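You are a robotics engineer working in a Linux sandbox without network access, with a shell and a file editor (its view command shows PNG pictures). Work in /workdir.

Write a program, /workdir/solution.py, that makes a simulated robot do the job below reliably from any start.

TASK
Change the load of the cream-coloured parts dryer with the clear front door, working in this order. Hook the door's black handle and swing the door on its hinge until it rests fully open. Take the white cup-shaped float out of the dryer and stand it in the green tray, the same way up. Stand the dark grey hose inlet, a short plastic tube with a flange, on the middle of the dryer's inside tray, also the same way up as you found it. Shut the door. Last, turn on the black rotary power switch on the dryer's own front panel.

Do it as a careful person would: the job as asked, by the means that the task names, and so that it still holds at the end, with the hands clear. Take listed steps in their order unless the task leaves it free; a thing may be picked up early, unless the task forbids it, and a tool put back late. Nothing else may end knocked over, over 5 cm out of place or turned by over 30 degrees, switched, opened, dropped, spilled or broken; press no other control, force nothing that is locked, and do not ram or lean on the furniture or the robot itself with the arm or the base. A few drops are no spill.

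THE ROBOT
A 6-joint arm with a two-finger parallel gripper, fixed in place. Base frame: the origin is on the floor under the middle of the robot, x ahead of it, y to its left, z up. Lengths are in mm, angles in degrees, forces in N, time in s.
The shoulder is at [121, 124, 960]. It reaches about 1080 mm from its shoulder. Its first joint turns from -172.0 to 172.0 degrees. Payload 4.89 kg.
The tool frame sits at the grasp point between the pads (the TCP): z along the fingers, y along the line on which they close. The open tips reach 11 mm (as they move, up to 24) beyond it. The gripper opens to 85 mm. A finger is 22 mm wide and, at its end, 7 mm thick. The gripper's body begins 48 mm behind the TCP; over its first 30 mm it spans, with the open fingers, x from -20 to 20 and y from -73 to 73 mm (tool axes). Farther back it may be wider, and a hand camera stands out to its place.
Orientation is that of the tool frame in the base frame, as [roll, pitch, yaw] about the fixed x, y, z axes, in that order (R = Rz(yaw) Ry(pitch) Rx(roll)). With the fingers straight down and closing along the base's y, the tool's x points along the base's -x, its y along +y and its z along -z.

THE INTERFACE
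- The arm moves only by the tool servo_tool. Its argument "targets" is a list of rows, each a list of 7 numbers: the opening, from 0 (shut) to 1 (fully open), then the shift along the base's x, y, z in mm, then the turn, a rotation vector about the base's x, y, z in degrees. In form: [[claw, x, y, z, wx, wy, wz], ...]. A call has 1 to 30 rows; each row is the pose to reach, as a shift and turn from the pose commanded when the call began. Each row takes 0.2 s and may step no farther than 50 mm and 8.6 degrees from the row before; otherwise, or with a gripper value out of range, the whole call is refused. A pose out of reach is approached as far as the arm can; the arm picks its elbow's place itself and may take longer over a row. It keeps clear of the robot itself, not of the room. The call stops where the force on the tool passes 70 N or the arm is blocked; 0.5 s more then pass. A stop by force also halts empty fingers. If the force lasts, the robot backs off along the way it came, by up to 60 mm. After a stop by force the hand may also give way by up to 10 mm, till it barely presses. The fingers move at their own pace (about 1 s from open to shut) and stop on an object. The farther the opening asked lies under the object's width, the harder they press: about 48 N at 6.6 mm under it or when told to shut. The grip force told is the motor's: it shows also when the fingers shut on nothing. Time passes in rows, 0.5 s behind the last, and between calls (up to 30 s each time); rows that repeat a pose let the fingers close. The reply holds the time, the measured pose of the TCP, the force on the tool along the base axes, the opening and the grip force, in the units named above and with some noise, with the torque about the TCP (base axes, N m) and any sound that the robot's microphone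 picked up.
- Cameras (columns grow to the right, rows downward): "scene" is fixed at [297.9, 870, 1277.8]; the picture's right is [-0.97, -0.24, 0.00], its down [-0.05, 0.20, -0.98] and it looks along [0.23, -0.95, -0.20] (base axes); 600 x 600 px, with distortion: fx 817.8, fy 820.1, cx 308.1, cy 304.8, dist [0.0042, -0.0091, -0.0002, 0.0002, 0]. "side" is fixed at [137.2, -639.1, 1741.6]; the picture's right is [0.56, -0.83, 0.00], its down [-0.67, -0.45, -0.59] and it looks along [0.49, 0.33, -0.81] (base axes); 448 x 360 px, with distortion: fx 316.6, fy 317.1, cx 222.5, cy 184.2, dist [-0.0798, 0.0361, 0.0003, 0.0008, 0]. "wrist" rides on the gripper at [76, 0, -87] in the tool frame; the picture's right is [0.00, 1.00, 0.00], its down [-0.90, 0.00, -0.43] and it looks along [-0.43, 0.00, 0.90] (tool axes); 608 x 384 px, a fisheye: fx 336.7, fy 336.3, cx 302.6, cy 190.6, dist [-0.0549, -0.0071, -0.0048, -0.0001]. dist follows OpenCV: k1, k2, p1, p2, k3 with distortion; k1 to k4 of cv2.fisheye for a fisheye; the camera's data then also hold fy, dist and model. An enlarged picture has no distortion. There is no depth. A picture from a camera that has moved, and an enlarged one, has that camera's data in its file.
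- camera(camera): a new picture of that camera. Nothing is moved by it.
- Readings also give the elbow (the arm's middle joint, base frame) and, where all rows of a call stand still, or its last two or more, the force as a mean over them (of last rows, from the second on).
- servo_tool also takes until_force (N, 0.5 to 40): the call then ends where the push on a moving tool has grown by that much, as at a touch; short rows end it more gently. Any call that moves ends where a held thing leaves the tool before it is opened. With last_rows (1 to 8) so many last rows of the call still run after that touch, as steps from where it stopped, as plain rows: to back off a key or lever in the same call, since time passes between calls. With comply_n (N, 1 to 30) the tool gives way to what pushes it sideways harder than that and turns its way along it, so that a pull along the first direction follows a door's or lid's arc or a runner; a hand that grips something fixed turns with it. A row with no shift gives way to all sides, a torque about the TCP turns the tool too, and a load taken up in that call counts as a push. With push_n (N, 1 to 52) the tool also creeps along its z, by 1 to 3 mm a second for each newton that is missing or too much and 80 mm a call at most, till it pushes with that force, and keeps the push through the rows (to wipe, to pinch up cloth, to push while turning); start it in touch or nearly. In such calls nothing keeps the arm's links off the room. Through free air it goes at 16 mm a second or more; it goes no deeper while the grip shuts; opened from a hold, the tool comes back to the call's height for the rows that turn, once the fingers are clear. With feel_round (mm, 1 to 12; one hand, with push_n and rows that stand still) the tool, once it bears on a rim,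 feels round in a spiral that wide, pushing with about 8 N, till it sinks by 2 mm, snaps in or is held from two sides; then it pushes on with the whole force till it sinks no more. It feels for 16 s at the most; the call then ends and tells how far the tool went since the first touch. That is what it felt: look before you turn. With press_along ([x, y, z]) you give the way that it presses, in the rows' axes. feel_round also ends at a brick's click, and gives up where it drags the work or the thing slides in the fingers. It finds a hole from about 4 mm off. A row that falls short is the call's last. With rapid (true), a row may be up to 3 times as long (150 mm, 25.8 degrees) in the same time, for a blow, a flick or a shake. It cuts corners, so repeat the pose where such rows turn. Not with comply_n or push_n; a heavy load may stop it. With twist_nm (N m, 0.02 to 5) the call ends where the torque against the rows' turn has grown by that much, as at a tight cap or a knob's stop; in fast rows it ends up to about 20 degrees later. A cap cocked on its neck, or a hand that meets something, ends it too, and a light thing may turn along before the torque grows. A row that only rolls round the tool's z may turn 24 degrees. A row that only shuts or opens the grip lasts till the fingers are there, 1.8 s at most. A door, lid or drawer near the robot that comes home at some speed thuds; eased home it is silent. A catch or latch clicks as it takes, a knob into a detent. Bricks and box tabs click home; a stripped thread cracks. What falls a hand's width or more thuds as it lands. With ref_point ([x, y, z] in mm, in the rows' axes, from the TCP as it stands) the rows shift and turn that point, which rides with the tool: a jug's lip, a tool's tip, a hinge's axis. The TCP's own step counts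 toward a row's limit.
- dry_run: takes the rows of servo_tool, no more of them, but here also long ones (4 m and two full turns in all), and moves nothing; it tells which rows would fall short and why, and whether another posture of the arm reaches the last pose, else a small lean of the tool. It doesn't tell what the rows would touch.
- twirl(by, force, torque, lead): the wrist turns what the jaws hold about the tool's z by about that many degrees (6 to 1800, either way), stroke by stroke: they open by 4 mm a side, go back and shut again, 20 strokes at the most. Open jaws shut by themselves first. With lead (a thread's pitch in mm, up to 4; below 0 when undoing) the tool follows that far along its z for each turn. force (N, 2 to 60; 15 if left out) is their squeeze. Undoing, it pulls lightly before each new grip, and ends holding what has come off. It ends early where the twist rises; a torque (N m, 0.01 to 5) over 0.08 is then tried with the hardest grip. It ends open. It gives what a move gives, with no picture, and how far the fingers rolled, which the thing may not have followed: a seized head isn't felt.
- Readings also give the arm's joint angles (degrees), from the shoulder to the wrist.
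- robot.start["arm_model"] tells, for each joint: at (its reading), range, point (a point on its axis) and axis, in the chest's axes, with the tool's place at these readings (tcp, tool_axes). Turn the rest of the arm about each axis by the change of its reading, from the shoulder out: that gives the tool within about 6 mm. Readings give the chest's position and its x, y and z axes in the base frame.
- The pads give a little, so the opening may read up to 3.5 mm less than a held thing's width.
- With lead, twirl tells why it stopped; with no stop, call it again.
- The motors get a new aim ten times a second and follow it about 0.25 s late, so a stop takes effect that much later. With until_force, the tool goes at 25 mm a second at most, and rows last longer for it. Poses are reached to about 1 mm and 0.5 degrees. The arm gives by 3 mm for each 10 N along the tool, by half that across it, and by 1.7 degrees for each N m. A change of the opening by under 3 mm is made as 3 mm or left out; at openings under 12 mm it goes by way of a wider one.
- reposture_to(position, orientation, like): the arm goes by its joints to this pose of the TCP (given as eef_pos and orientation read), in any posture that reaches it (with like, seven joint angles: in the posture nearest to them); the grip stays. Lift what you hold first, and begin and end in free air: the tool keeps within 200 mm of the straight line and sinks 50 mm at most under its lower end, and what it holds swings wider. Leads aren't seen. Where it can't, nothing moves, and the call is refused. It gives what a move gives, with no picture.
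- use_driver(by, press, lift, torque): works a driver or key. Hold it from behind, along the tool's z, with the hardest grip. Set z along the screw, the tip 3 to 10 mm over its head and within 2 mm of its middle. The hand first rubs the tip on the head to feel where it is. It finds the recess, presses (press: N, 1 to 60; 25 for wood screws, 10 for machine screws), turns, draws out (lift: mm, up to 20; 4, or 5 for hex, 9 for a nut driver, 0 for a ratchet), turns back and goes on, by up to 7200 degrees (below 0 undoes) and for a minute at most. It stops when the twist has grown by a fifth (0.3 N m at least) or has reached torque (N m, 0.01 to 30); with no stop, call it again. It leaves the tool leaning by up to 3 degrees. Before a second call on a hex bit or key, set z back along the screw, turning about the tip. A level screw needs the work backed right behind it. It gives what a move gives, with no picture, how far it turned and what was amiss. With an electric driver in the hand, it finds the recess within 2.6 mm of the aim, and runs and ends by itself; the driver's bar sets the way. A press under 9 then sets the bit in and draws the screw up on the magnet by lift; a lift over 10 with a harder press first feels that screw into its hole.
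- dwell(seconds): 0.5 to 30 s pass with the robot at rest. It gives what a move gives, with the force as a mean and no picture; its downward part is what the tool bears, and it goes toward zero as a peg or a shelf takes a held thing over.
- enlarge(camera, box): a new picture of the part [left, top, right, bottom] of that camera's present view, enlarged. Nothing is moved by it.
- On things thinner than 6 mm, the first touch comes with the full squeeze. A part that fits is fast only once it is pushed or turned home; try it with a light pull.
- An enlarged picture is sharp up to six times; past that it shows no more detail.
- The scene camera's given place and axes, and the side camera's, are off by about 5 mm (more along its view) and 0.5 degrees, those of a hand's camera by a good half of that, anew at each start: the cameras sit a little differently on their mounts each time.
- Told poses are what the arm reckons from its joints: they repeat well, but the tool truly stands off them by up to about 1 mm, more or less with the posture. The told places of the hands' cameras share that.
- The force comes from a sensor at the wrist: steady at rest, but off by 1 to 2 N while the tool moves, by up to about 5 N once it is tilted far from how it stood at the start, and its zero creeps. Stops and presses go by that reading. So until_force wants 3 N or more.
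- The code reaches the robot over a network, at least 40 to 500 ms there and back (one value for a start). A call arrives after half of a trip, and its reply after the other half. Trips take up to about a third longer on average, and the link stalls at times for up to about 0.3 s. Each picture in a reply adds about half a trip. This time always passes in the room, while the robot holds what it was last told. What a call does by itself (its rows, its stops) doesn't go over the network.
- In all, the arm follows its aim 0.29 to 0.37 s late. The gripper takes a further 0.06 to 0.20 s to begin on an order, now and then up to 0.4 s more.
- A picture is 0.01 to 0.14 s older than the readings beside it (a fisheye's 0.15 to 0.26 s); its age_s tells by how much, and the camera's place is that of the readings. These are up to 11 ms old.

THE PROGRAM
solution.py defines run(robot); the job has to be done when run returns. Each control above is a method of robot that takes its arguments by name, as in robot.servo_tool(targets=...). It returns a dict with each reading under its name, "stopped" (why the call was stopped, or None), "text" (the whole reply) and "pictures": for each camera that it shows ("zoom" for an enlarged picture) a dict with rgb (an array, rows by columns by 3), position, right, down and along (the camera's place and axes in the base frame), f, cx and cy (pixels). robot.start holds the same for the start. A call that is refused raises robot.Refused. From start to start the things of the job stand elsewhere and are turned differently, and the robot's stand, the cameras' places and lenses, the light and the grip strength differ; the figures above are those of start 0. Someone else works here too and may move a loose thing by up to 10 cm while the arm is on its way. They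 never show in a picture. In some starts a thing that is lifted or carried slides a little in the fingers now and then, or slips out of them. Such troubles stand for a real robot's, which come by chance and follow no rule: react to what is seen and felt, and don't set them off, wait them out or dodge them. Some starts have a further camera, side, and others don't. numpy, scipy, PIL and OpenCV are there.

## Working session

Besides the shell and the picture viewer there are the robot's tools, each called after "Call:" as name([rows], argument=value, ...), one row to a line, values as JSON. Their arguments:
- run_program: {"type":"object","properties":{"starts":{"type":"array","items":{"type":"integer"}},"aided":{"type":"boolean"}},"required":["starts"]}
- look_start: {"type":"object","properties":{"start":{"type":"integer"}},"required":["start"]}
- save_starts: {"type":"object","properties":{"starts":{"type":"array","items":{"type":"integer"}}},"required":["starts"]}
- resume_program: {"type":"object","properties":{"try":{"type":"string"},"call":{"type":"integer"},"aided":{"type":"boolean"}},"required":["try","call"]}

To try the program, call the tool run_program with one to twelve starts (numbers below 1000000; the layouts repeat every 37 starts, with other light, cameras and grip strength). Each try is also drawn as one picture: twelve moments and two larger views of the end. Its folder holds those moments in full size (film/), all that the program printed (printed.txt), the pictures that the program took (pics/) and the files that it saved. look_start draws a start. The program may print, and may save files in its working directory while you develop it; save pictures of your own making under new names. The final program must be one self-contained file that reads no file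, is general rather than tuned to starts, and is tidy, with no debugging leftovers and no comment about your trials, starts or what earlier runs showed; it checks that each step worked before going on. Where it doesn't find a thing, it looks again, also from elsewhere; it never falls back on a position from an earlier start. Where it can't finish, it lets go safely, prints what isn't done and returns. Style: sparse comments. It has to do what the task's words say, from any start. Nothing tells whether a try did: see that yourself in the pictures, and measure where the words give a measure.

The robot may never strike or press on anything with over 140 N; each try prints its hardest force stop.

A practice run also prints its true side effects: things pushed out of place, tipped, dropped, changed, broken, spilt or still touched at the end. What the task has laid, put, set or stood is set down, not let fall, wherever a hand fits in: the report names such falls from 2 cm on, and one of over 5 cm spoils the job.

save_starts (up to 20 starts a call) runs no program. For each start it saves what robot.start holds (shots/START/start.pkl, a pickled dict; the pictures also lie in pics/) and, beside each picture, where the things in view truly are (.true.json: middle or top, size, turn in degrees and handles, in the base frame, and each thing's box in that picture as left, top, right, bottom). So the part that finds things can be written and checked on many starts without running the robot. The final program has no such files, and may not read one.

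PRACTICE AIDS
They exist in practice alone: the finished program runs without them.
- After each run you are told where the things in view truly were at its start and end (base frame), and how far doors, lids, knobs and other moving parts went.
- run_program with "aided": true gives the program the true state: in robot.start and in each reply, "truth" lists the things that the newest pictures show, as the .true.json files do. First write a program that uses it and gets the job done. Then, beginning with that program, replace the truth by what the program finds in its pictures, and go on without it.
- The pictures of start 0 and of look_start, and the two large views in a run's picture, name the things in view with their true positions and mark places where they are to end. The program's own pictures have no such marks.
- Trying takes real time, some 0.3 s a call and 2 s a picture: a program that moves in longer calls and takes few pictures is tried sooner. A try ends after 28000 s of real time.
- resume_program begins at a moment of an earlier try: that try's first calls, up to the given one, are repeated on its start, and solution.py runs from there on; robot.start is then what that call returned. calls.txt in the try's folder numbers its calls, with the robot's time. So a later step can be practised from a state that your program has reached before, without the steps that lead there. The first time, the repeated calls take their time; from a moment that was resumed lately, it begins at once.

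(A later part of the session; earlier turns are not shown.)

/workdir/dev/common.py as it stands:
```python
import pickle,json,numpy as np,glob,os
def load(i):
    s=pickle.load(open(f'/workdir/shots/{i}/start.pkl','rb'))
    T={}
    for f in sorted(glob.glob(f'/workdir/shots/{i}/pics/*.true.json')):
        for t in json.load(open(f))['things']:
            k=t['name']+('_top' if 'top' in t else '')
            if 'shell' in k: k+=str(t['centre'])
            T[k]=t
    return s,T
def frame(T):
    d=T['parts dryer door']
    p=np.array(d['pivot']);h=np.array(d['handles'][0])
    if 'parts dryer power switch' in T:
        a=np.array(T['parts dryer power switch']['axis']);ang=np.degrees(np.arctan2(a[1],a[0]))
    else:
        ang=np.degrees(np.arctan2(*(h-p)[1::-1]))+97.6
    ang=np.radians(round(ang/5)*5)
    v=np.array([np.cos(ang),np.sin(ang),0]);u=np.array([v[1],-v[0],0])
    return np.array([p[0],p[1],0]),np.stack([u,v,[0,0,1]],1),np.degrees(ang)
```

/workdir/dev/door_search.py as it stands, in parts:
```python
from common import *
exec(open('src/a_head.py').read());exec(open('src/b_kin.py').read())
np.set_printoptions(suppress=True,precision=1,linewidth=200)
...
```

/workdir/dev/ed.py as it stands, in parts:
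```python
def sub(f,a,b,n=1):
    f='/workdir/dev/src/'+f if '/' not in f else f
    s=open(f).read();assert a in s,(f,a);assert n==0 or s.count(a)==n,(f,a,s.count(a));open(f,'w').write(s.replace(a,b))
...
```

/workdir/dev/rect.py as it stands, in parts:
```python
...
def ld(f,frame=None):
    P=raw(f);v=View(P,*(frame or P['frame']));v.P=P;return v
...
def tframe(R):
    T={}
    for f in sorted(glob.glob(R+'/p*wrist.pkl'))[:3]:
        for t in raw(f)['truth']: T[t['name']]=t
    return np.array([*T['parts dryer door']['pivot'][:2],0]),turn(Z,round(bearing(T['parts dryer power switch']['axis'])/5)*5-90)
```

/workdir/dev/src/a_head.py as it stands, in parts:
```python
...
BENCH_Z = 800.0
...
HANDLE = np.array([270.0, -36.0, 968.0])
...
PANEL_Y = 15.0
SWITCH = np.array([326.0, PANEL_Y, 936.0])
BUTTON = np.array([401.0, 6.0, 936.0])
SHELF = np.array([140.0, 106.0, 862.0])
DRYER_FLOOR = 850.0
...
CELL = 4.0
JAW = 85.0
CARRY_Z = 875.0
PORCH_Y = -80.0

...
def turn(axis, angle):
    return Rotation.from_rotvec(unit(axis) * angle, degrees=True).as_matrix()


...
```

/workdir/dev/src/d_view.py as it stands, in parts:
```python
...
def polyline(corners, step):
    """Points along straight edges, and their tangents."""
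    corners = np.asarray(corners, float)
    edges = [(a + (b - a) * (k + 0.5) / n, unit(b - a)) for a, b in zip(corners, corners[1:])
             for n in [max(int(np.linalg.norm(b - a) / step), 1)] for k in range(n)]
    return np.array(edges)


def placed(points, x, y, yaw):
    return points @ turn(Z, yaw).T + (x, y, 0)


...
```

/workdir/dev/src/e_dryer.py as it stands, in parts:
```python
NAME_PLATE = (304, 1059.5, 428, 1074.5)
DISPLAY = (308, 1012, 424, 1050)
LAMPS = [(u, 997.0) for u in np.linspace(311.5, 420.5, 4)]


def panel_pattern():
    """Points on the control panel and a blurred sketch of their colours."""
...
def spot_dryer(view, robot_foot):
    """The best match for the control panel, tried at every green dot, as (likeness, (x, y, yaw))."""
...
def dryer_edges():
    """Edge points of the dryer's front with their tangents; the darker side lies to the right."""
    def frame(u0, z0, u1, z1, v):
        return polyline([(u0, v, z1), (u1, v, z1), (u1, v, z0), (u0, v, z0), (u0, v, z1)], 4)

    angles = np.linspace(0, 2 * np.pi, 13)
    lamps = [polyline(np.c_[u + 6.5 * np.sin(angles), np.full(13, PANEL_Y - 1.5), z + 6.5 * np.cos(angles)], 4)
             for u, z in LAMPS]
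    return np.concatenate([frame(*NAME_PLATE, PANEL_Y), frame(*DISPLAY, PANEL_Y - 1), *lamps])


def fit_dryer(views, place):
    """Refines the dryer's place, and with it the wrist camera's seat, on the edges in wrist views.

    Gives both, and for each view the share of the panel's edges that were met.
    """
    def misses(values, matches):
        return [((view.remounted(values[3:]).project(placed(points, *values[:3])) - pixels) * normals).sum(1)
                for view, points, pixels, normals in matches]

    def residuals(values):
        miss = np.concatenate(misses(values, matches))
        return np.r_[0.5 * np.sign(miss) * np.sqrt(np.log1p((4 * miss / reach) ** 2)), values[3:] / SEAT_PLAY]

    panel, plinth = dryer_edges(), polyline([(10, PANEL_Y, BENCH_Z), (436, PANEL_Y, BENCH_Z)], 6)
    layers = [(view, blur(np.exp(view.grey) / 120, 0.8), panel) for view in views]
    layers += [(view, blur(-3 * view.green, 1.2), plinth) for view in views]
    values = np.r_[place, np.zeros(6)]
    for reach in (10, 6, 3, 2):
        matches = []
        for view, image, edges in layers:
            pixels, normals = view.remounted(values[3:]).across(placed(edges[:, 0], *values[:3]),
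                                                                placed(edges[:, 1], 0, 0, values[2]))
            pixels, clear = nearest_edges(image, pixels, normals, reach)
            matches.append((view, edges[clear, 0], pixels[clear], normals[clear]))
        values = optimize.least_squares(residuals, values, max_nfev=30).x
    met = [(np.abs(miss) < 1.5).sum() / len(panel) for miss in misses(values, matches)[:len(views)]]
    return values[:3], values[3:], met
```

```bash
cd /workdir/dev; cat src/g_plan.py src/h_job.py; cat dbg.py e3.py e4.py
```

```text
# ---------------------------------------------------------------- planning

@dataclass(frozen=True)
class Hook:
    """How the fingers straddle the handle's bar, one behind it, at each angle of the door."""

    pitch: float
    slant: float
    last_pitch: float
    last_slant: float

    def pose(self, angle, back=0.0):
        knots = (5, 35, 80, DOOR_OPEN - 5)
        pitch = np.interp(angle, knots, (40, self.pitch, self.pitch, self.last_pitch))
        heading = 90 - angle + np.interp(angle, knots, (55, self.slant, self.slant, self.last_slant))
        axes = aim(heading, pitch, 180)
        bar = turn(Z, -angle) @ HANDLE - 1.5 * max(pitch - 48, 0) * Z
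        return bar - 6 * axes[:, 2] - back * level(heading), axes

    def swing(self, start, end):
        return [self.pose(a) for a in np.linspace(start, end, int(abs(end - start) / 3) + 2)[1:]]


def plan_hook(arm):
    def worth(hook):
        angles = np.linspace(0, DOOR_OPEN, 12)
        joints = arm.model.inverse([hook.pose(0, 60), *map(hook.pose, angles), hook.pose(DOOR_OPEN + 3, 60)], 1)
        if joints is None:
            return -np.inf
        gap = min(arm.clearance(q, fixed + door_boxes(a, handle=False), spheres)[0] for q, a in zip(joints[1:], angles))
        return min(gap, 9) - 0.5 * max(joints[:, 2].max() - 146, 0) - 0.1 * max(35 - joints[:, 2].min(), 0)

    fixed, spheres = bench_boxes(), hand_spheres(20)
    hooks = [Hook(*h) for h in itertools.product((44, 50, 56, 60), (55, 45), (45, 54, 60), (60, 45))]
    scores = [worth(h) for h in hooks]
    if max(scores) == -np.inf:
        raise Failed("the arm cannot follow the door")
    return hooks[int(np.argmax(scores))]


def in_dryer(point):
    return 0 < point[0] < 280 and point[1] > 5 and point[2] > 840


def part_spheres(part, foot, up):
    """Spheres along the rims of a part, given its foot's middle and its axis."""
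    side = unit(np.cross(up, Y))
    ring = np.array([turn(up, a) @ side for a in range(0, 360, 30)])
    points = np.r_[foot + 5 * up + (part.foot_radius - 4) * ring, foot + (part.height - 5) * up + (part.radius - 4) * ring]
    return np.c_[points, np.full(len(points), 5.0)]


def grip_point(part, foot, axes):
    """The TCP at which the pads' lowest corners lie beside an upright part's axis."""
    return foot + part.grip_height * Z - axes @ (-11, 0, fingertip(part.grip_width))


def way_in(tcp, axes):
    """The way of the open hand to a grip. The last pose but one is where it takes its last look."""
    ahead = unit(axes[:, 2] * (1, 1, 0))
    if in_dryer(tcp):
        depth = max((tcp[1] + 40) / max(ahead[1], 0.5), 80)
        return [(tcp - depth * ahead + 6 * Z, axes), (tcp - 70 * ahead + 6 * Z, axes), (tcp, axes)]
    return [(tcp - 60 * axes[:, 2] + 35 * Z, axes), (tcp, axes)]


def way_out(tcp, axes, foot_z):
    """The way of a held part from its place to the height and the lane in which it is carried."""
    ahead = unit(axes[:, 2] * (1, 1, 0))
    lifted = tcp + (CARRY_Z - foot_z) * Z
    poses = [(tcp, axes), (lifted, axes)]
    if tcp[1] > PORCH_Y:
        back = ahead / max(ahead[1], 0.5) if in_dryer(tcp) else Y
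        poses.append((lifted - (tcp[1] - PORCH_Y) * back, axes))
    return poses


def comfort(joints):
    """A small penalty for postures near the ends of the elbow's and the last joint's ranges."""
    return -(0.4 * max(np.abs(joints[:, 5]).max() - 170, 0) + 0.2 * max(joints[:, 2].max() - 145, 0)
             + 0.1 * max(35 - joints[:, 2].min(), 0) + 0.01 * np.abs(joints[:, 4] - 90).max()
             + 0.02 * max(120 - joints[:, 3].min(), 0))


def plan_places(arm, part, spot, axes, foot, obstacles):
    """Ways to stand a part on a spot, best first, as (worth, joints, poses from the lane to the place).

    axes are tool axes that hold the part upright, and foot is its foot's middle in the tool frame.
    """
    found, spheres = [], hand_spheres(2 * part.foot_radius + 14)
    inside = in_dryer(spot)
    for heading in range(55, 126, 5) if inside else range(0, 360, 10):
        turned = turn(Z, heading - bearing(axes[:, 2])) @ axes
        for shift in (0,) if inside else (0, -12, 12, -24, 24):
            tcp = spot + shift * level(heading) - turned @ foot
            poses = way_out(tcp, turned, spot[2])[::-1]
            gap, joints = arm.rate(poses + way_in(tcp, turned)[-2::-1], obstacles, spheres)
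            if gap > 2:
                found.append((min(gap, 14) + 0.05 * min(gap, 40) - 0.15 * abs(shift) + comfort(joints), joints, poses))
            if gap > 12 or joints is None:
                break
    return sorted(found, key=lambda f: -f[0])


def plan_carry(arm, leaving, places, obstacles, spheres):
    """The best of the places that can be reached with the part upright, as (worth, poses)."""
    joints = arm.model.inverse(leaving[-1:], 1)
    for worth, arrival, poses in places if joints is not None else []:
        if abs(arrival[0, 5] - joints[0, 5]) < 150:
            gap, between = arm.rate([leaving[-1], poses[0]], obstacles, spheres)
            if gap > 6:
                return worth + comfort(between), poses
    return -np.inf, None


def plan_grip(arm, part, foot, spot, obstacles, tried=()):
    """Tool axes for taking an upright part such that it can then be stood on the spot."""
    spheres = hand_spheres(part.opening)
    best, best_worth = None, -np.inf
    for pitch in (42, 38, 46, 34, 30) if in_dryer(foot) or in_dryer(spot) else (60, 45, 75):
        grips = []
        for heading in range(55, 126, 5) if in_dryer(foot) else range(0, 360, 10):
            axes = aim(heading, pitch)
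            tcp = grip_point(part, foot, axes)
            if all(np.linalg.norm(rotvec(axes @ other.T)) > 25 for other in tried):
                leaving = way_out(tcp, axes, foot[2])
                gap, joints = arm.rate(way_in(tcp, axes) + leaving[1:], obstacles + clutter(foot, 70), spheres)
                if gap > 2:
                    grips.append((min(gap, 16) + 0.05 * min(gap, 40) + comfort(joints), axes, leaving))
        if not grips:
            continue
        held = -grip_point(part, 0 * Z, aim(0, pitch)) @ aim(0, pitch)
        places = plan_places(arm, part, spot, aim(0, pitch), held, obstacles + clutter(spot, 90))
        for worth, axes, leaving in sorted(grips, key=lambda g: -g[0])[:8]:
            further, _ = plan_carry(arm, leaving, places, obstacles, spheres)
            total = min(worth, further) + 0.2 * (worth + further)
            if total > best_worth:
                best, best_worth = axes, total
        if best_worth > 19:
            break
    return best


# ---------------------------------------------------------------- the job

class Lost(Exception):
    """The part is not in the fingers."""


class Job:
    def __init__(self, robot):
        self.arm = Arm(robot)
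        self.door = 0.0
        self.hook = None
        self.tray = None

    def obstacles(self):
        return bench_boxes() + door_boxes(self.door) + (tray_boxes(self.tray) if self.tray is not None else [])

    def travel(self, pose, **options):
        self.arm.travel(pose, self.obstacles() + clutter(pose[0], 70), **options)

    def go_near(self, tcp, heading, pitch, roll, obstacles):
        """Goes to a viewpoint, turned aside as far as the arm needs."""
        arm = self.arm
        for aside in (0, -10, 10, -20, 20, -35, 35, -50, 50):
            pose = np.array(tcp, float), aim(heading + aside, pitch, roll)
            gap, joints = arm.rate([pose], obstacles, hand_spheres(arm.opening))
            if gap > 12 and abs(joints[0, 5]) < 171 and arm.route(pose, obstacles, 1) is not None:
                arm.travel(pose, obstacles)
                return True
        return False

    def locate_dryer(self):
        arm = self.arm
        pictures = list(arm.reply["pictures"].values())
        for swing in (None, 0, -40, -80, 40, 80):
            if swing is not None:
                heading = arm.model.facing + swing
                if not self.go_near(arm.model.foot + 560 * level(heading) + 260 * Z, heading, 55, 180, [UNKNOWN]):
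                    continue
                pictures = [arm.picture(), arm.picture("scene")]
            likeness, place = max((spot_dryer(arm.view(p), arm.model.foot) for p in pictures), key=lambda s: s[0])
            if likeness > 0.62 and self.measure_dryer(place):
                return
        raise Failed("the dryer was not found")

    def measure_dryer(self, place):
        arm = self.arm
        for _ in range(4):
            arm.reframe(*place)
            if not self.go_near((330, -330, 1150), 90, 60, 180, [UNKNOWN]):
                return False
            pictures = [arm.picture()]
            likeness, place = spot_dryer(arm.view(pictures[0]), arm.model.foot)
            if likeness < 0.62:
                return False
            if np.linalg.norm(placed(BUTTON, *place) - BUTTON) < 60 and level(place[2])[0] > 0.98:
                break
        for viewpoint in (((390, -135, 1020), 105, 42, 180), ((345, -150, 1030), 95, 30, 90), None):
            place, arm.seat, met = fit_dryer([arm.view(p) for p in pictures], place)
            if min(met) < 0.5:
                return False
            arm.reframe(*place)
            place = (0, 0, 0)
            if viewpoint and self.go_near(*viewpoint, self.obstacles()):
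                pictures.append(arm.picture())
        self.mat = mat_green(arm.view(pictures[0]))
        return len(pictures) > 1

    def hook_handle(self):
        arm = self.arm
        arm.opening = 28
        self.travel(self.hook.pose(self.door, 60))
        self.see_door()
        if not arm.follow([self.hook.pose(self.door)], step=5, until_force=8):
            raise Failed("the fingers met something at the handle")
        arm.jaws(15)

    def unhook(self):
        self.arm.jaws(28)
        self.arm.move([self.hook.pose(self.door, 60)], step=8)
        self.see_door()

    def open_door(self):
        arm = self.arm
        self.hook = plan_hook(arm)
        self.hook_handle()
        arm.move(self.hook.swing(0, 6), step=2.5)
        arm.move(self.hook.swing(6, DOOR_OPEN - 4))
        arm.follow(self.hook.swing(DOOR_OPEN - 4, DOOR_OPEN + 3), step=2.5, until_force=6)
        self.door = DOOR_OPEN
        arm.move([self.hook.pose(self.door)], step=2)
        self.unhook()

    def shut_door(self):
        arm = self.arm
        self.hook_handle()
        arm.move(self.hook.swing(self.door, 6))
        for a in (4, 3, 2, 1, 0, -1):
            arm.follow([self.hook.pose(a)], step=2, rest=2, loaded=True)
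        self.door = 0.0
        arm.move([self.hook.pose(self.door)], step=2, loaded=True)
        self.unhook()

    def take(self, part, foot, spot):
        arm = self.arm
        for _ in range(5):
            axes = plan_grip(arm, part, foot, spot, self.obstacles())
            way = way_in(grip_point(part, foot, axes), axes)
            arm.opening = part.opening
            self.travel(way[0])
            if len(way) > 2:
                arm.move(way[1:-1], step=15)
            seen = self.see_part(part, foot)
            moved, foot = np.linalg.norm(seen - foot), seen
            if moved < 6:
                break
            print("MOVED", moved)
        tcp = grip_point(part, foot, axes)
        arm.move(way_in(tcp, axes)[-2:], step=5, until_force=6)
        self.see_part(part, foot)
        arm.jaws(part.grip_width - 6)
        return tcp, axes, foot

    def carry(self, poses, **options):
        if not self.arm.follow(poses, **options) or self.arm.reply["grasp_force"] < 1.5:
            raise Lost()

    def transfer(self, part, foot, spot):
        arm = self.arm
        tcp, axes, foot = self.take(part, foot, spot)
        held = (foot - tcp) @ axes
        self.carry(way_out(tcp, axes, foot[2])[1:], step=12)
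        self.see_part(part, arm.pose[0] + axes @ held)
        for _ in range(4):
            places = plan_places(arm, part, spot, axes, held, self.obstacles() + clutter(spot, 90))
            _, way = plan_carry(arm, [arm.pose], places, self.obstacles(), hand_spheres(part.grip_width))
            self.carry(way[:1], step=22, sweep=5)
            if len(way) > 2:
                self.see_part(part, arm.pose[0] + arm.pose[1] @ held)
                self.carry(way[1:-1], step=15)
            self.see_part(part, arm.pose[0] + arm.pose[1] @ held)
            if part is INLET:
                break
            self.see_tray()
            if np.linalg.norm(self.tray[:2] - spot[:2]) < 4:
                break
            print("TRAY MOVED")
            spot = np.r_[self.tray[:2], TRAY_FLOOR]
        tcp, axes = way[-1]
        self.carry([(tcp + 12 * Z, axes)], step=10)
        arm.follow([(tcp - 5 * Z, axes)], step=1.5, until_force=4)
        arm.jaws(2 * part.foot_radius + 14)
        arm.move(way_in(tcp, axes)[-2:-1], step=10)
        self.see_part(part, spot)
        if part is INLET:
            arm.move(way_in(tcp, axes)[:1], step=20)

    def unload(self):
        self.survey()
        self.transfer(FLOAT, self.find_part(FLOAT), np.r_[self.tray[:2], TRAY_FLOOR])

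    def load(self):
        self.transfer(INLET, self.find_part(INLET), SHELF)

    def switch_on(self):
        arm = self.arm
        tcp = SWITCH - 36 * Y
        arm.opening = 24
        self.travel((tcp - 70 * Y, aim(90, 0)), flip=-1)
        arm.look()
        arm.move([(tcp, aim(90, 0))], step=5, until_force=6)
        arm.jaws(0)
        for a in (20, 45, 70, 85, 90, 94):
            arm.follow([(tcp, aim(90, 0, a))], sweep=5, rest=2, loaded=True)
        arm.follow([(tcp, aim(90, 0, 90))], sweep=5, rest=2, loaded=True)
        arm.jaws(24)
        arm.move([(tcp - 70 * Y, aim(90, 0, 90))], step=10)
        arm.look()
        arm.move([(tcp - 120 * Y, aim(90, 0, 0))])
        arm.look()


import pickle as _pk
np.set_printoptions(suppress=True,precision=1,linewidth=200)
class Spy:
    """development wrapper: logs calls and keeps the pictures"""
    def __init__(s,robot):
        s._r=robot;s.start=robot.start;s.n=0;s.arm=None;s.last=robot.start;s.truth={};s._t(robot.start)
    def _t(s,r):
        for t in r.get('truth') or []: s.truth[t['name']+('_top' if 'top' in t else '')]=t
    def __getattr__(s,name):
        f=getattr(s._r,name)
        if name=='Refused': return f
        def call(**kw):
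            r=f(**kw);s.n+=1;s._t(r);a=s.arm
            if name in('camera','enlarge'):
                for k,P in r['pictures'].items():
                    P=dict(P);P['rgb']=cv2.imencode('.png',P['rgb'])[1];P['reading']={k:v for k,v in s.last.items() if k not in('pictures','truth')};P['truth']=r.get('truth');P['frame']=(a.origin,a.axes)
                    _pk.dump(P,open(f'p{s.n:03d}_{kw["camera"]}{"z" if name=="enlarge" else ""}.pkl','wb'))
                print(f'#{s.n}',name,kw)
            elif 'eef_pos' in r:
                s.last=r
                ex={k:v for k,v in r.items() if k not in('clock','eef_pos','orientation','ft_force','moment','gripper_width','grasp_force','joint angles','stopped','text','pictures','truth','elbow','chest position','chest axes','arm_model','mean force') and not k.startswith('joints allow')}
                print(f'#{s.n}',name[:5],len(kw.get('targets',[])),{k:v for k,v in kw.items() if k not in('targets','position','orientation','like')} or '','t',r['clock'],(r['eef_pos']-a.origin)@a.axes,'F',np.array(r.get('mean force',r['ft_force']))@a.axes,'M',(np.array(r['moment'])@a.axes).round(2).tolist(),'w',r['gripper_width'],r['grasp_force'],'q',[round(r['joint angles'][i]) for i in (0,1,3,4,5,6)],r['stopped'] or '',ex or '')
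            return r
        return call
def true_frame(spy):
    d=spy.truth['parts dryer door'];a=spy.truth['parts dryer power switch']['axis']
    return d['pivot'][0],d['pivot'][1],round(bearing(a)/5)*5-90
class Aided(Job):
    def L(s,p): return (np.array(p)-s.arm.origin)@s.arm.axes
    @property
    def T(s): return s.arm.robot.truth
    def see_door(s):
        s.arm.look();print('door',s.T['parts dryer door']['now'])
    def true_foot(s,part):
        t=s.T['unwelded float' if part is FLOAT else 'hose inlet'];f=s.L(t['centre']);f[2]=t['foot_top_z'][0]
        print('TRUE',part.name,f,'tilt',t['tilt'],'rel',f-s.arm.pose[0]);return f
    def see_part(s,part,foot):
        s.arm.look();return s.true_foot(part)
    def see_tray(s):
        t=s.T['washing bench good tray_top'];s.tray=np.r_[s.L(t['top'])[:2],t['yaw']-bearing(s.arm.axes[:,0])]
    def look_from(s,tcp,pitch,headings,roll=0):
        for h in headings:
            q=s.arm.model.inverse([(tcp,aim(h,pitch,roll))],1)
            if q is not None and abs(q[0,5])<171: break
        s.travel((tcp,aim(h,pitch,roll)));return s.arm.look()
    def survey(s):
        s.arm.opening=85
        s.look_from(np.array([520,-260,1100.]),65,(90,80,100,70,110));s.see_tray()
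    def find_part(s,part):
        if part is FLOAT: s.look_from(np.array([140,-40,925.]),30,(90,85,95,80,100,75,105,70,110))
        else: s.survey()
        return s.true_foot(part)
def run(robot):
    try: run_(robot)
    finally: print(" "*2500)
def run_(robot):
    robot=Spy(robot);j=Aided(robot);arm=robot.arm=j.arm
    arm.reframe(*true_frame(robot))
    corners=[[x,15,z] for x in (290,445) for z in (900,1085)]
    j.open_door()
    for f in (j.unload,j.load):
        try: f()
        except Lost:
            print('LOST',f.__name__);arm.look();robot.dwell(seconds=1.5);arm.look('scene');j.true_foot(FLOAT if f==j.unload else INLET)
            p,r=arm.pose
            arm.move(way_out(p,r,CARRY_Z-20)[1:]);j.survey();j.true_foot(FLOAT if f==j.unload else INLET)
def run(robot):
    try: run_(robot)
    finally: print(" "*2500)
def run_(robot):
    robot=Spy(robot);j=Job(robot);arm=robot.arm=j.arm
    j.locate_dryer()
    print('FRAME',arm.origin,bearing(arm.axes[:,0]),true_frame(robot),arm.seat)
    j.go_near((420,-170,1130),115,15,0,j.obstacles()) and arm.picture()
    j.go_near((300,-110,1010),75,10,60,j.obstacles()) and arm.picture()
```

```bash
cd /workdir/dev; cat ed.py rect.py t_fine.py plan_test.py; ls ../runs | tr '\n' ' '
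```

```text
def sub(f,a,b,n=1):
    f='/workdir/dev/src/'+f if '/' not in f else f
    s=open(f).read();assert a in s,(f,a);assert n==0 or s.count(a)==n,(f,a,s.count(a));open(f,'w').write(s.replace(a,b))
def between(f,a,b,new):
    f='/workdir/dev/src/'+f if '/' not in f else f
    s=open(f).read();i=s.index(a);j=s.index(b,i+1) if b else len(s);open(f,'w').write(s[:i]+new+s[j:])
import pickle,glob,sys
for f in sorted(glob.glob('/workdir/dev/src/*.py')): exec(compile(open(f).read(),f,'exec'))
np.set_printoptions(suppress=True,precision=1,linewidth=200)
def raw(f):
    P=pickle.load(open(f,'rb'))
    if P['rgb'].ndim<3: P['rgb']=cv2.imdecode(P['rgb'],1)
    return P
def ld(f,frame=None):
    P=raw(f);v=View(P,*(frame or P['frame']));v.P=P;return v
def bgr(v,gain=1): return (255*(np.clip(np.exp(v.image if hasattr(v,'image') else np.nan_to_num(v))-15.9,0,255)[:,:,::-1]/255.)**(1/gain)).astype('u1').copy()
def rect(v,o,a,b,ra,rb,k=3,grid=20,gain=1):
    A,B=np.meshgrid(np.arange(ra[0],ra[1],1/k),np.arange(rb[1],rb[0],-1/k))
    im=bgr(v.sample(o+A[...,None]*a+B[...,None]*b,v.image),gain)
    if grid:
        ov=im.copy()
        for g in range(int(np.ceil(ra[0]/grid))*grid,int(ra[1]),grid):
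            x=int(round((g-ra[0])*k));cv2.line(ov,(x,0),(x,im.shape[0]),(0,255,255),1)
            for i in(im,ov):cv2.putText(i,str(g),(x+1,12),0,0.4,(0,0,255),1)
        for g in range(int(np.ceil(rb[0]/grid))*grid,int(rb[1]),grid):
            y=int(round((rb[1]-g)*k));cv2.line(ov,(0,y),(im.shape[1],y),(0,255,255),1)
            for i in(im,ov):cv2.putText(i,str(g),(1,y-2),0,0.4,(0,0,255),1)
        im=cv2.addWeighted(im,.75,ov,.25,0)
    return im
def hs(ims):
    H=max(i.shape[0] for i in ims);return np.hstack([np.pad(i,((0,H-i.shape[0]),(0,4),(0,0))) for i in ims])
def vs(ims):
    W=max(i.shape[1] for i in ims);return np.vstack([np.pad(i,((0,4),(0,W-i.shape[1]),(0,0))) for i in ims])
def grid_(ims,c): return vs([hs(ims[j:j+c]) for j in range(0,len(ims),c)])
def label(im,t): cv2.putText(im,str(t),(3,14),0,0.45,(0,255,255),1);return im
def dots(im,v,pts,col=(0,0,255),k=1):
    for p in v.project(np.reshape(pts,(-1,3))): cv2.circle(im,tuple(int(round(a*16)) for a in (p+.5)*k-.5),8,col,-1,cv2.LINE_AA,4)
    return im
def true(v,name,top=False):
    o,A=v.P['frame']
    for t in v.P['truth'] or []:
        if name in t['name'] and ('top' in t)==top:
            t=dict(t);t['c']=(np.array(t['top' if top else 'centre'])-o)@A;t['a']=t.get('yaw',0)-bearing(A[:,0]);return t
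def crop(v,c,r=50,size=300,pts=None,gain=1):
    p=v.project(c);h=int(v.focal[0]*r/np.linalg.norm(c-v.position));k=size/(2*h)
    x,y=int(p[0])-h,int(p[1])-h
    im=cv2.warpAffine(bgr(v,gain),np.array([[k,0,-k*x],[0,k,-k*y]]),(size,size),flags=cv2.INTER_CUBIC)
    for col,P in zip(((0,0,255),(255,0,0),(0,255,255)),pts or []):
        for q in v.project(np.reshape(P,(-1,3))): cv2.circle(im,tuple(int(a) for a in (q-(x,y))*k),1,col,-1)
    return im
def tcp(v): o,A=v.P['frame'];return (v.P['reading']['eef_pos']-o)@A
def ldc(f):
    v=ld(f);o,A=v.P['frame'];r=v.P['reading']
    if 'wrist' in f:
        v.tool=tcp(v),A.T@Rotation.from_euler('xyz',r['orientation'],degrees=True).as_matrix();cover_fingers(v,v.tool,r['gripper_width'])
    return v
def tframe(R):
    T={}
    for f in sorted(glob.glob(R+'/p*wrist.pkl'))[:3]:
        for t in raw(f)['truth']: T[t['name']]=t
    return np.array([*T['parts dryer door']['pivot'][:2],0]),turn(Z,round(bearing(T['parts dryer power switch']['axis'])/5)*5-90)
from rect import *
import time
np.set_printoptions(precision=2)
for R in sorted(glob.glob('/workdir/runs/006*')):
    vs_=[ld(R+f'/p00{n}_wrist.pkl') for n in (2,4,7)]
    t=time.time()
    sc,p=spot_dryer(vs_[0],np.array([200,-700,960]))
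    print(R[-11:],round(sc,2),np.array(p))
    for n in (1,2,3):
        p,seat,met=fit_dryer(vs_[:n],p)
        print('   ',p,placed(SWITCH,*p)[:2]-SWITCH[:2],seat,np.array(met))
    print(time.time()-t)
ims=[]
E=np.r_[dryer_edges()[:,0],polyline([(10, PANEL_Y, BENCH_Z), (436, PANEL_Y, BENCH_Z)], 6)[:,0]]
for v in vs_[1:]:
    v=v.remounted(seat);im=cv2.resize(bgr(v),None,fx=2,fy=2);ims.append(dots(im,v,placed(E,*p),k=2))
cv2.imwrite('v.jpg',vs(ims))
from common import *
from rect import *
import time
class Fake:
    def __init__(s,st): s.start=st
for i in range(37):
    s,T=load(i);o,F,ang=frame(T);arm=Arm(Fake(s));arm.reframe(o[0],o[1],ang-90);L=lambda p:(np.array(p)-o)@F
    t0=time.time();h=plan_hook(arm);q=arm.model.inverse([h.pose(a) for a in range(0,111,5)],1)
    g=min(arm.clearance(j,bench_boxes()+door_boxes(a,False),hand_spheres(20))[0] for j,a in zip(q,range(0,111,5)))
    out=f'{i} {arm.model.foot[:2].round()} hook {h.pitch} {h.slant} {h.last_pitch} {h.last_slant} el {q[:,2].max():.0f} g {g:.0f} {time.time()-t0:.1f}s'
    tr=T['washing bench good tray_top'];tray=(*L(tr['top'])[:2],tr['yaw']-ang+90);ob=bench_boxes()+door_boxes(110)+tray_boxes(tray)
    for part,foot,spot in((FLOAT,L(T['unwelded float']['centre'])-26*Z,L(tr['top'])),(INLET,L(T['hose inlet']['centre'])-21*Z,SHELF)):
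        t0=time.time();ax=plan_grip(arm,part,foot,spot,ob)
        if ax is None: out+=' | NONE';continue
        dt=time.time()-t0;tcp=foot+part.grip_height*Z;lv=way_out(tcp,ax,foot[2])
        g1,q1=arm.rate(way_in(tcp,ax)+lv[1:],ob,hand_spheres(part.opening))
        pl=plan_places(arm,part,spot,ax,-part.grip_height*ax[2],ob+clutter(spot,90));w,ps=plan_carry(arm,lv,pl,ob,hand_spheres(part.opening))
        g2,q2=arm.rate(ps,ob,hand_spheres(2*part.radius+14))
        out+=f' | p{np.degrees(np.arcsin(-ax[2,2])):.0f} h{bearing(ax[:,2]):.0f} g{g1:.0f} j6 {q1[-1,5]:.0f} -> h{bearing(ps[-1][1][:,2]):.0f} g{g2:.0f} off{np.linalg.norm((ps[-1][0]-spot)[:2]):.0f} el{q2[:,2].max():.0f} {dt:.1f}s'
    print(out)
003_start34 004_start17 004_start32 005_start32 006_start1 006_start2 006_start26 006_start3 007_start3 008_start10 008_start11 008_start12 008_start13 008_start3 008_start32 008_start4 008_start5 008_start6 008_start7 008_start8 008_start9 009_start10 010_start10 011_start3 012_start32 013_start6 014_start7 015_start1 015_start14 015_start15 015_start16 015_start18 015_start19 015_start31 
```

```bash
cd /workdir/dev; cat t_part.py t_door.py t_tray.py holds.py mm.py; cat ../shots/0/pics/000_scene.true.json | head -150
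```

```text
from rect import *
import time
for part,name in ((FLOAT,'float'),(INLET,'inlet')):
  for R in sorted(glob.glob('/workdir/runs/008*')):
    out=[]
    for f in sorted(glob.glob(R+'/p*wrist.pkl'))[2:]:
        v=ldc(f);t=true(v,name);tr=true(v,'good tray')
        if tr: tray=np.r_[tr['c'][:2],tr['a']]
        if not t or t['tilt']>3 or abs(t['foot_top_z'][0]-floor_under(t['c'],tray))>2 or np.isnan(v.sample(t['c'],v.veil)): continue
        G=bench_grid(800).reshape(-1,3);d=np.linalg.norm((G-t['c'])[:,:2],axis=1)
        t0=time.time();s=find_standing(v,part,G[d<120],tray);dt=time.time()-t0;s2=find_standing(v,part,G[(d<120)&(d>25)],tray)
        out.append('%s:%.0f,%.0f %.2f/%.2f'%(f[-12:-10],*(s.middle-t['c'])[:2],s.fit,s2.fit))
    print(R[-7:],' | '.join(out))
print(dt)
from rect import *
for R in sorted(glob.glob('/workdir/runs/00[68]*')):
    out=[]
    for f in sorted(glob.glob(R+'/p*wrist.pkl')):
        v=ldc(f);t=true(v,'dryer door')
        if not t or not 26<v.P['reading']['gripper_width']<30: continue
        a,s=door_angle(v,np.arange(0,111,.5));A=np.arange(0,111,.5);b,s2=door_angle(v,A[abs(A-t['now'])>3])
        out.append('%.0f: %.1f %.2f (%.2f)'%(t['now'],a,s,s2))
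    print(R[-11:],' | '.join(out))
from rect import *
import time
for R in sorted(glob.glob('/workdir/runs/00[68]*')):
    F=sorted(glob.glob(R+'/p*wrist.pkl'));vv=[ldc(f) for f in F]
    sv=[v for v in vv if abs(tcp(v)[0]-520)<3]
    if not sv: continue
    mat=mat_green(sv[0]);out=[]
    for f,v in zip(F,vv):
        t=true(v,'good tray')
        if not t: continue
        t0=time.time();p=find_tray(v,mat);dt=time.time()-t0
        if p is None: out.append(f[-12:-10]+':-') if v in sv else 0;continue
        out.append('%s:%.0f,%.0f,%.0f'%(f[-12:-10],*(p[:2]-t['c'][:2]),(p[2]-t['a']+90)%180-90))
    print(R[-11:],round(mat,2),' '.join(out))
print(dt)
cv2.imwrite('v.jpg',grid_([cv2.addWeighted(bgr(v),1,np.dstack([0*v.grey,0*v.grey,np.isnan(v.veil)*90]).astype('u1'),1,0) for v in (vv[0],vv[1],vv[2],vv[7])],2))
import re,glob,sys
for f in sorted(sum((glob.glob('/workdir/runs/'+a+'*/printed.txt') for a in sys.argv[1:]),[])):
    out=[];hold=False;lost=0
    for l in open(f):
        m=re.search(r' t ([\d.]+) \[(.*?)\] .* w ([\d.]+) ([\d.]+) q',l)
        if m: t,w,g=float(m[1]),float(m[3]),float(m[4]);hold=g>3 and w>30
        if m and hold: out.append(f'{w:.0f}/{g:.0f}')
        if m and 'left the tool' in l: out.append('LEFT@'+','.join('%.0f'%float(a) for a in m[2].split()));lost=2
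        m=re.search(r'TRUE (\w).*\[(.*)\] tilt (\d+) rel \[(.*)\]',l)
        if m and hold: out.append(f'{m[1]}({float(m[4].split()[2]):.0f},{m[3]})')
        elif m and lost: lost-=1;out.append('['+','.join('%.0f'%float(a) for a in m[2].split())+f' t{m[3]}]')
    print(f.split('/')[-2],' '.join(out))
from rect import *
out,cols,h=sys.argv[1],int(sys.argv[2]),int(sys.argv[3])
ims=[]
for f in sys.argv[4:]:
    im=raw(f)['rgb'][:,:,::-1].copy() if f.endswith('pkl') else cv2.imread(f)
    k=h/im.shape[0];im=cv2.resize(im,None,fx=k,fy=k,interpolation=cv2.INTER_AREA if k<1 else cv2.INTER_CUBIC)
    ims.append(label(im,'/'.join(f.split('/')[-3:]).replace('runs/','').replace('pics/','')[:-4]))
cv2.imwrite(out,grid_(ims,cols))
{"time_s": 0.0, "things": [{"name": "parts dryer door", "centre": [789.0, -371.0, 968.0], "handles": [[670.0, -430.0, 968.0]], "moves": "turns", "axis": [0.0, 0.0, -1.0], "pivot": [887.0, -264.0, 853.0], "now": 0.0, "shut_open": [0.0, 110.0], "box": [103, 251, 277, 408]}, {"name": "unwelded float", "centre": [861.0, -450.0, 888.0], "size": [58.0, 58.0, 52.0], "yaw": -58.0, "tilt": 0, "foot_top_z": [862.0, 914.0], "box": [157, 339, 190, 375]}, {"name": "washing bench good tray", "top": [508.0, -426.0, 808.0], "size": [170.0, 130.0], "yaw": 51.0}, {"name": "hose inlet", "centre": [407.0, -569.0, 821.0], "size": [61.0, 70.0, 42.0], "yaw": 17.0, "tilt": 0, "foot_top_z": [800.0, 842.0], "box": [423, 378, 455, 410]}, {"name": "parts dryer power switch", "centre": [658.0, -496.0, 936.0], "handles": [[654.0, -492.0, 936.0]], "moves": "turns", "axis": [0.71, -0.71, 0.0], "pivot": [667.0, -506.0, 936.0], "now": 0.0, "shut_open": [0.0, 90.0], "box": [281, 322, 297, 344]}, {"name": "wet washed fan shell", "centre": [681.0, -153.0, 809.0], "size": [90.0, 90.0, 18.0],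 "yaw": -133.0, "tilt": 0, "foot_top_z": [800.0, 818.0], "box": [180, 461, 245, 496]}, {"name": "wet washed fan shell", "centre": [607.0, -227.0, 809.0], "size": [90.0, 90.0, 18.0], "yaw": -133.0, "tilt": 0, "foot_top_z": [800.0, 818.0], "box": [246, 448, 307, 479]}, {"name": "washing bench good tray", "centre": [508.0, -426.0, 825.0], "size": [210.0, 170.0, 50.0], "yaw": 51.0, "tilt": 0, "foot_top_z": [800.0, 850.0], "box": [286, 376, 447, 456]}]}
```

```bash
cd /workdir/dev; cat > t.py <<'E'
from ed import *
sub('e_dryer.py','''NAME_PLATE = (304, 1059.5, 428, 1074.5)
DISPLAY = (308, 1012, 424, 1050)
LAMPS = [(u, 997.0) for u in np.linspace(311.5, 420.5, 4)]


''','')
sub('a_head.py','''SHELF = np''','''NAME_PLATE = (302.4, 1058.2, 425.2, 1073.0)
DISPLAY = (306.2, 1010.4, 421.3, 1048.1)
LAMPS = [(x, 995.7) for x in np.linspace(309.6, 417.9, 4)]
SHELF = np''')
sub('e_dryer.py','np.c_[u + 6.5 * np.sin(angles), np.full(13, PANEL_Y - 1.5), z + 6.5 * np.cos(angles)]','np.c_[u + 6.4 * np.sin(angles), np.full(13, PANEL_Y - 1.7), z + 6.4 * np.cos(angles)]')
sub('e_dryer.py','frame(*NAME_PLATE, PANEL_Y), frame(*DISPLAY, PANEL_Y - 1)','frame(*NAME_PLATE, PANEL_Y + 0.5), frame(*DISPLAY, PANEL_Y)')
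sub('e_dryer.py','''    panel, plinth = dryer_edges(), polyline([(10, PANEL_Y, BENCH_Z), (436, PANEL_Y, BENCH_Z)], 6)
''','''    panel = dryer_edges()
    plinth = np.concatenate([polyline([(u0, v, BENCH_Z), (u1, v, BENCH_Z)], 6)
                             for u0, u1, v in ((10, 275, 17.5), (322, 410, 19))])
''')
sub('a_head.py','JAW = 85.0\n','JAW = 85.0\nGRIP_WIDTH = 57.0\n')
sub('g_plan.py','part.grip_width','GRIP_WIDTH')
sub('h_job.py','part.grip_width - 6','part.squeeze')
sub('h_job.py','part.grip_width','GRIP_WIDTH')
E
python t.py; cat > t_fine.py <<'E'
from rect import *
np.set_printoptions(precision=2)
for R in sorted(glob.glob('/workdir/runs/015*')):
    fr=tframe(R);F=sorted(glob.glob(R+'/p*wrist.pkl'))
    V=[ld(f,fr) for f in F][-5:-2]
    sc,p=spot_dryer(V[0],np.array([200,-700,960]))
    for n in (1,2,3):
        p,seat,met=fit_dryer(V[:n],p)
    print(R[-11:],len(F),p,'sw',placed(SWITCH,*p)[:2]-SWITCH[:2],'shelf',placed(SHELF,*p)[:2]-SHELF[:2],'open',(placed(turn(Z,-110)@HANDLE,*p)-turn(Z,-110)@HANDLE)[:2],seat,np.array(met))
E
python t_fine.py
sed -i 's/tcp=foot+part.grip_height\*Z/tcp=grip_point(part,foot,ax)/; s/-part.grip_height\*ax\[2\]/(foot-tcp)@ax/' plan_test.py; time python plan_test.py
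```

```text
/015_start1 5 [ -0.46  -1.51 360.17] sw [-0.51 -0.52] shelf [-0.79 -1.08] open [ 0.27 -1.89] [ 2.65 -1.25  0.92 -0.19  0.03  0.32] [1.   0.94 0.98]
015_start14 5 [ 1.    0.13 -0.09] sw [ 1.03 -0.38] shelf [ 1.17 -0.09] open [0.63 0.33] [ 4.78  3.63 -1.91 -0.24  0.33 -0.11] [1.   0.95 0.98]
015_start15 5 [  1.05  -2.09 360.18] sw [ 1.01 -1.07] shelf [ 0.72 -1.65] open [ 1.8  -2.48] [-2.07  0.67 -3.73  0.2   0.3  -0.07] [0.99 0.93 0.99]
015_start16 5 [  0.34  -0.85 360.19] sw [0.29 0.24] shelf [-0.02 -0.38] open [ 1.15 -1.27] [ 0.44  2.04  1.13 -0.18  0.32  0.05] [0.99 0.95 0.99]
015_start18 5 [ -1.11   0.6  359.86] sw [-1.07 -0.2 ] shelf [-0.85  0.25] open [-1.7  0.9] [-2.58  1.4  -2.84 -0.16  0.18  0.09] [0.99 0.95 0.98]
015_start19 5 [ 0.    1.82 -0.01] sw [0.   1.77] shelf [0.02 1.8 ] open [-0.03  1.84] [ 2.27 -1.35  2.81 -0.17  0.45  0.09] [1.   0.95 0.97]
015_start31 6 [ -0.93   1.17 359.92] sw [-0.91  0.69] shelf [-0.77  0.97] open [-1.29  1.36] [ 1.2  -0.75  1.35 -0.    0.48 -0.08] [0.99 0.96 0.98]
0 [ 398. -771.] hook 44 55 45 60 el 129 g 10 0.3s | p42 h105 g13 j6 171 -> h90 g16 off6 el131 2.4s | p42 h120 g19 j6 117 -> h110 g18 off6 el113 0.2s
1 [ 397. -721.] hook 44 55 45 60 el 135 g 10 0.4s | p42 h85 g17 j6 -167 -> h30 g16 off6 el125 0.4s | p38 h60 g6 j6 165 -> h110 g20 off8 el122 0.5s
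2 [ 398. -721.] hook 44 55 45 60 el 135 g 10 0.4s | p42 h115 g17 j6 161 -> h150 g16 off6 el129 0.6s | p42 h80 g24 j6 169 -> h110 g18 off6 el121 0.2s
3 [ 397. -672.] hook 44 55 45 60 el 142 g 10 0.4s | p42 h85 g17 j6 -164 -> h60 g15 off6 el145 0.5s | p42 h0 g17 j6 -98 -> h85 g20 off6 el119 0.2s
4 [ 440. -704.] hook 44 55 45 60 el 134 g 10 0.4s | p46 h90 g6 j6 -168 -> h50 g14 off19 el133 2.8s | p42 h80 g17 j6 149 -> h110 g18 off6 el121 0.8s
5 [ 448. -671.] hook 44 55 45 60 el 138 g 10 0.4s | p42 h90 g17 j6 -163 -> h0 g16 off6 el123 0.4s | p42 h120 g20 j6 104 -> h110 g18 off6 el126 0.8s
6 [ 398. -772.] hook 44 55 45 60 el 129 g 10 0.4s | p42 h85 g17 j6 -167 -> h50 g15 off6 el132 0.6s | p42 h10 g15 j6 -135 -> h85 g20 off6 el104 0.2sTraceback (most recent call last):
  File "/workdir/dev/plan_test.py", line 8, in <module>
    t0=time.time();h=plan_hook(arm);q=arm.model.inverse([h.pose(a) for a in range(0,111,5)],1)
                     ~~~~~~~~~^^^^^
  File "/workdir/dev/src/g_plan.py", line 37, in plan_hook
    raise Failed("the arm cannot follow the door")
rect.Failed: the arm cannot follow the door

real	0m17.060s
user	0m17.194s
sys	0m0.056s
```

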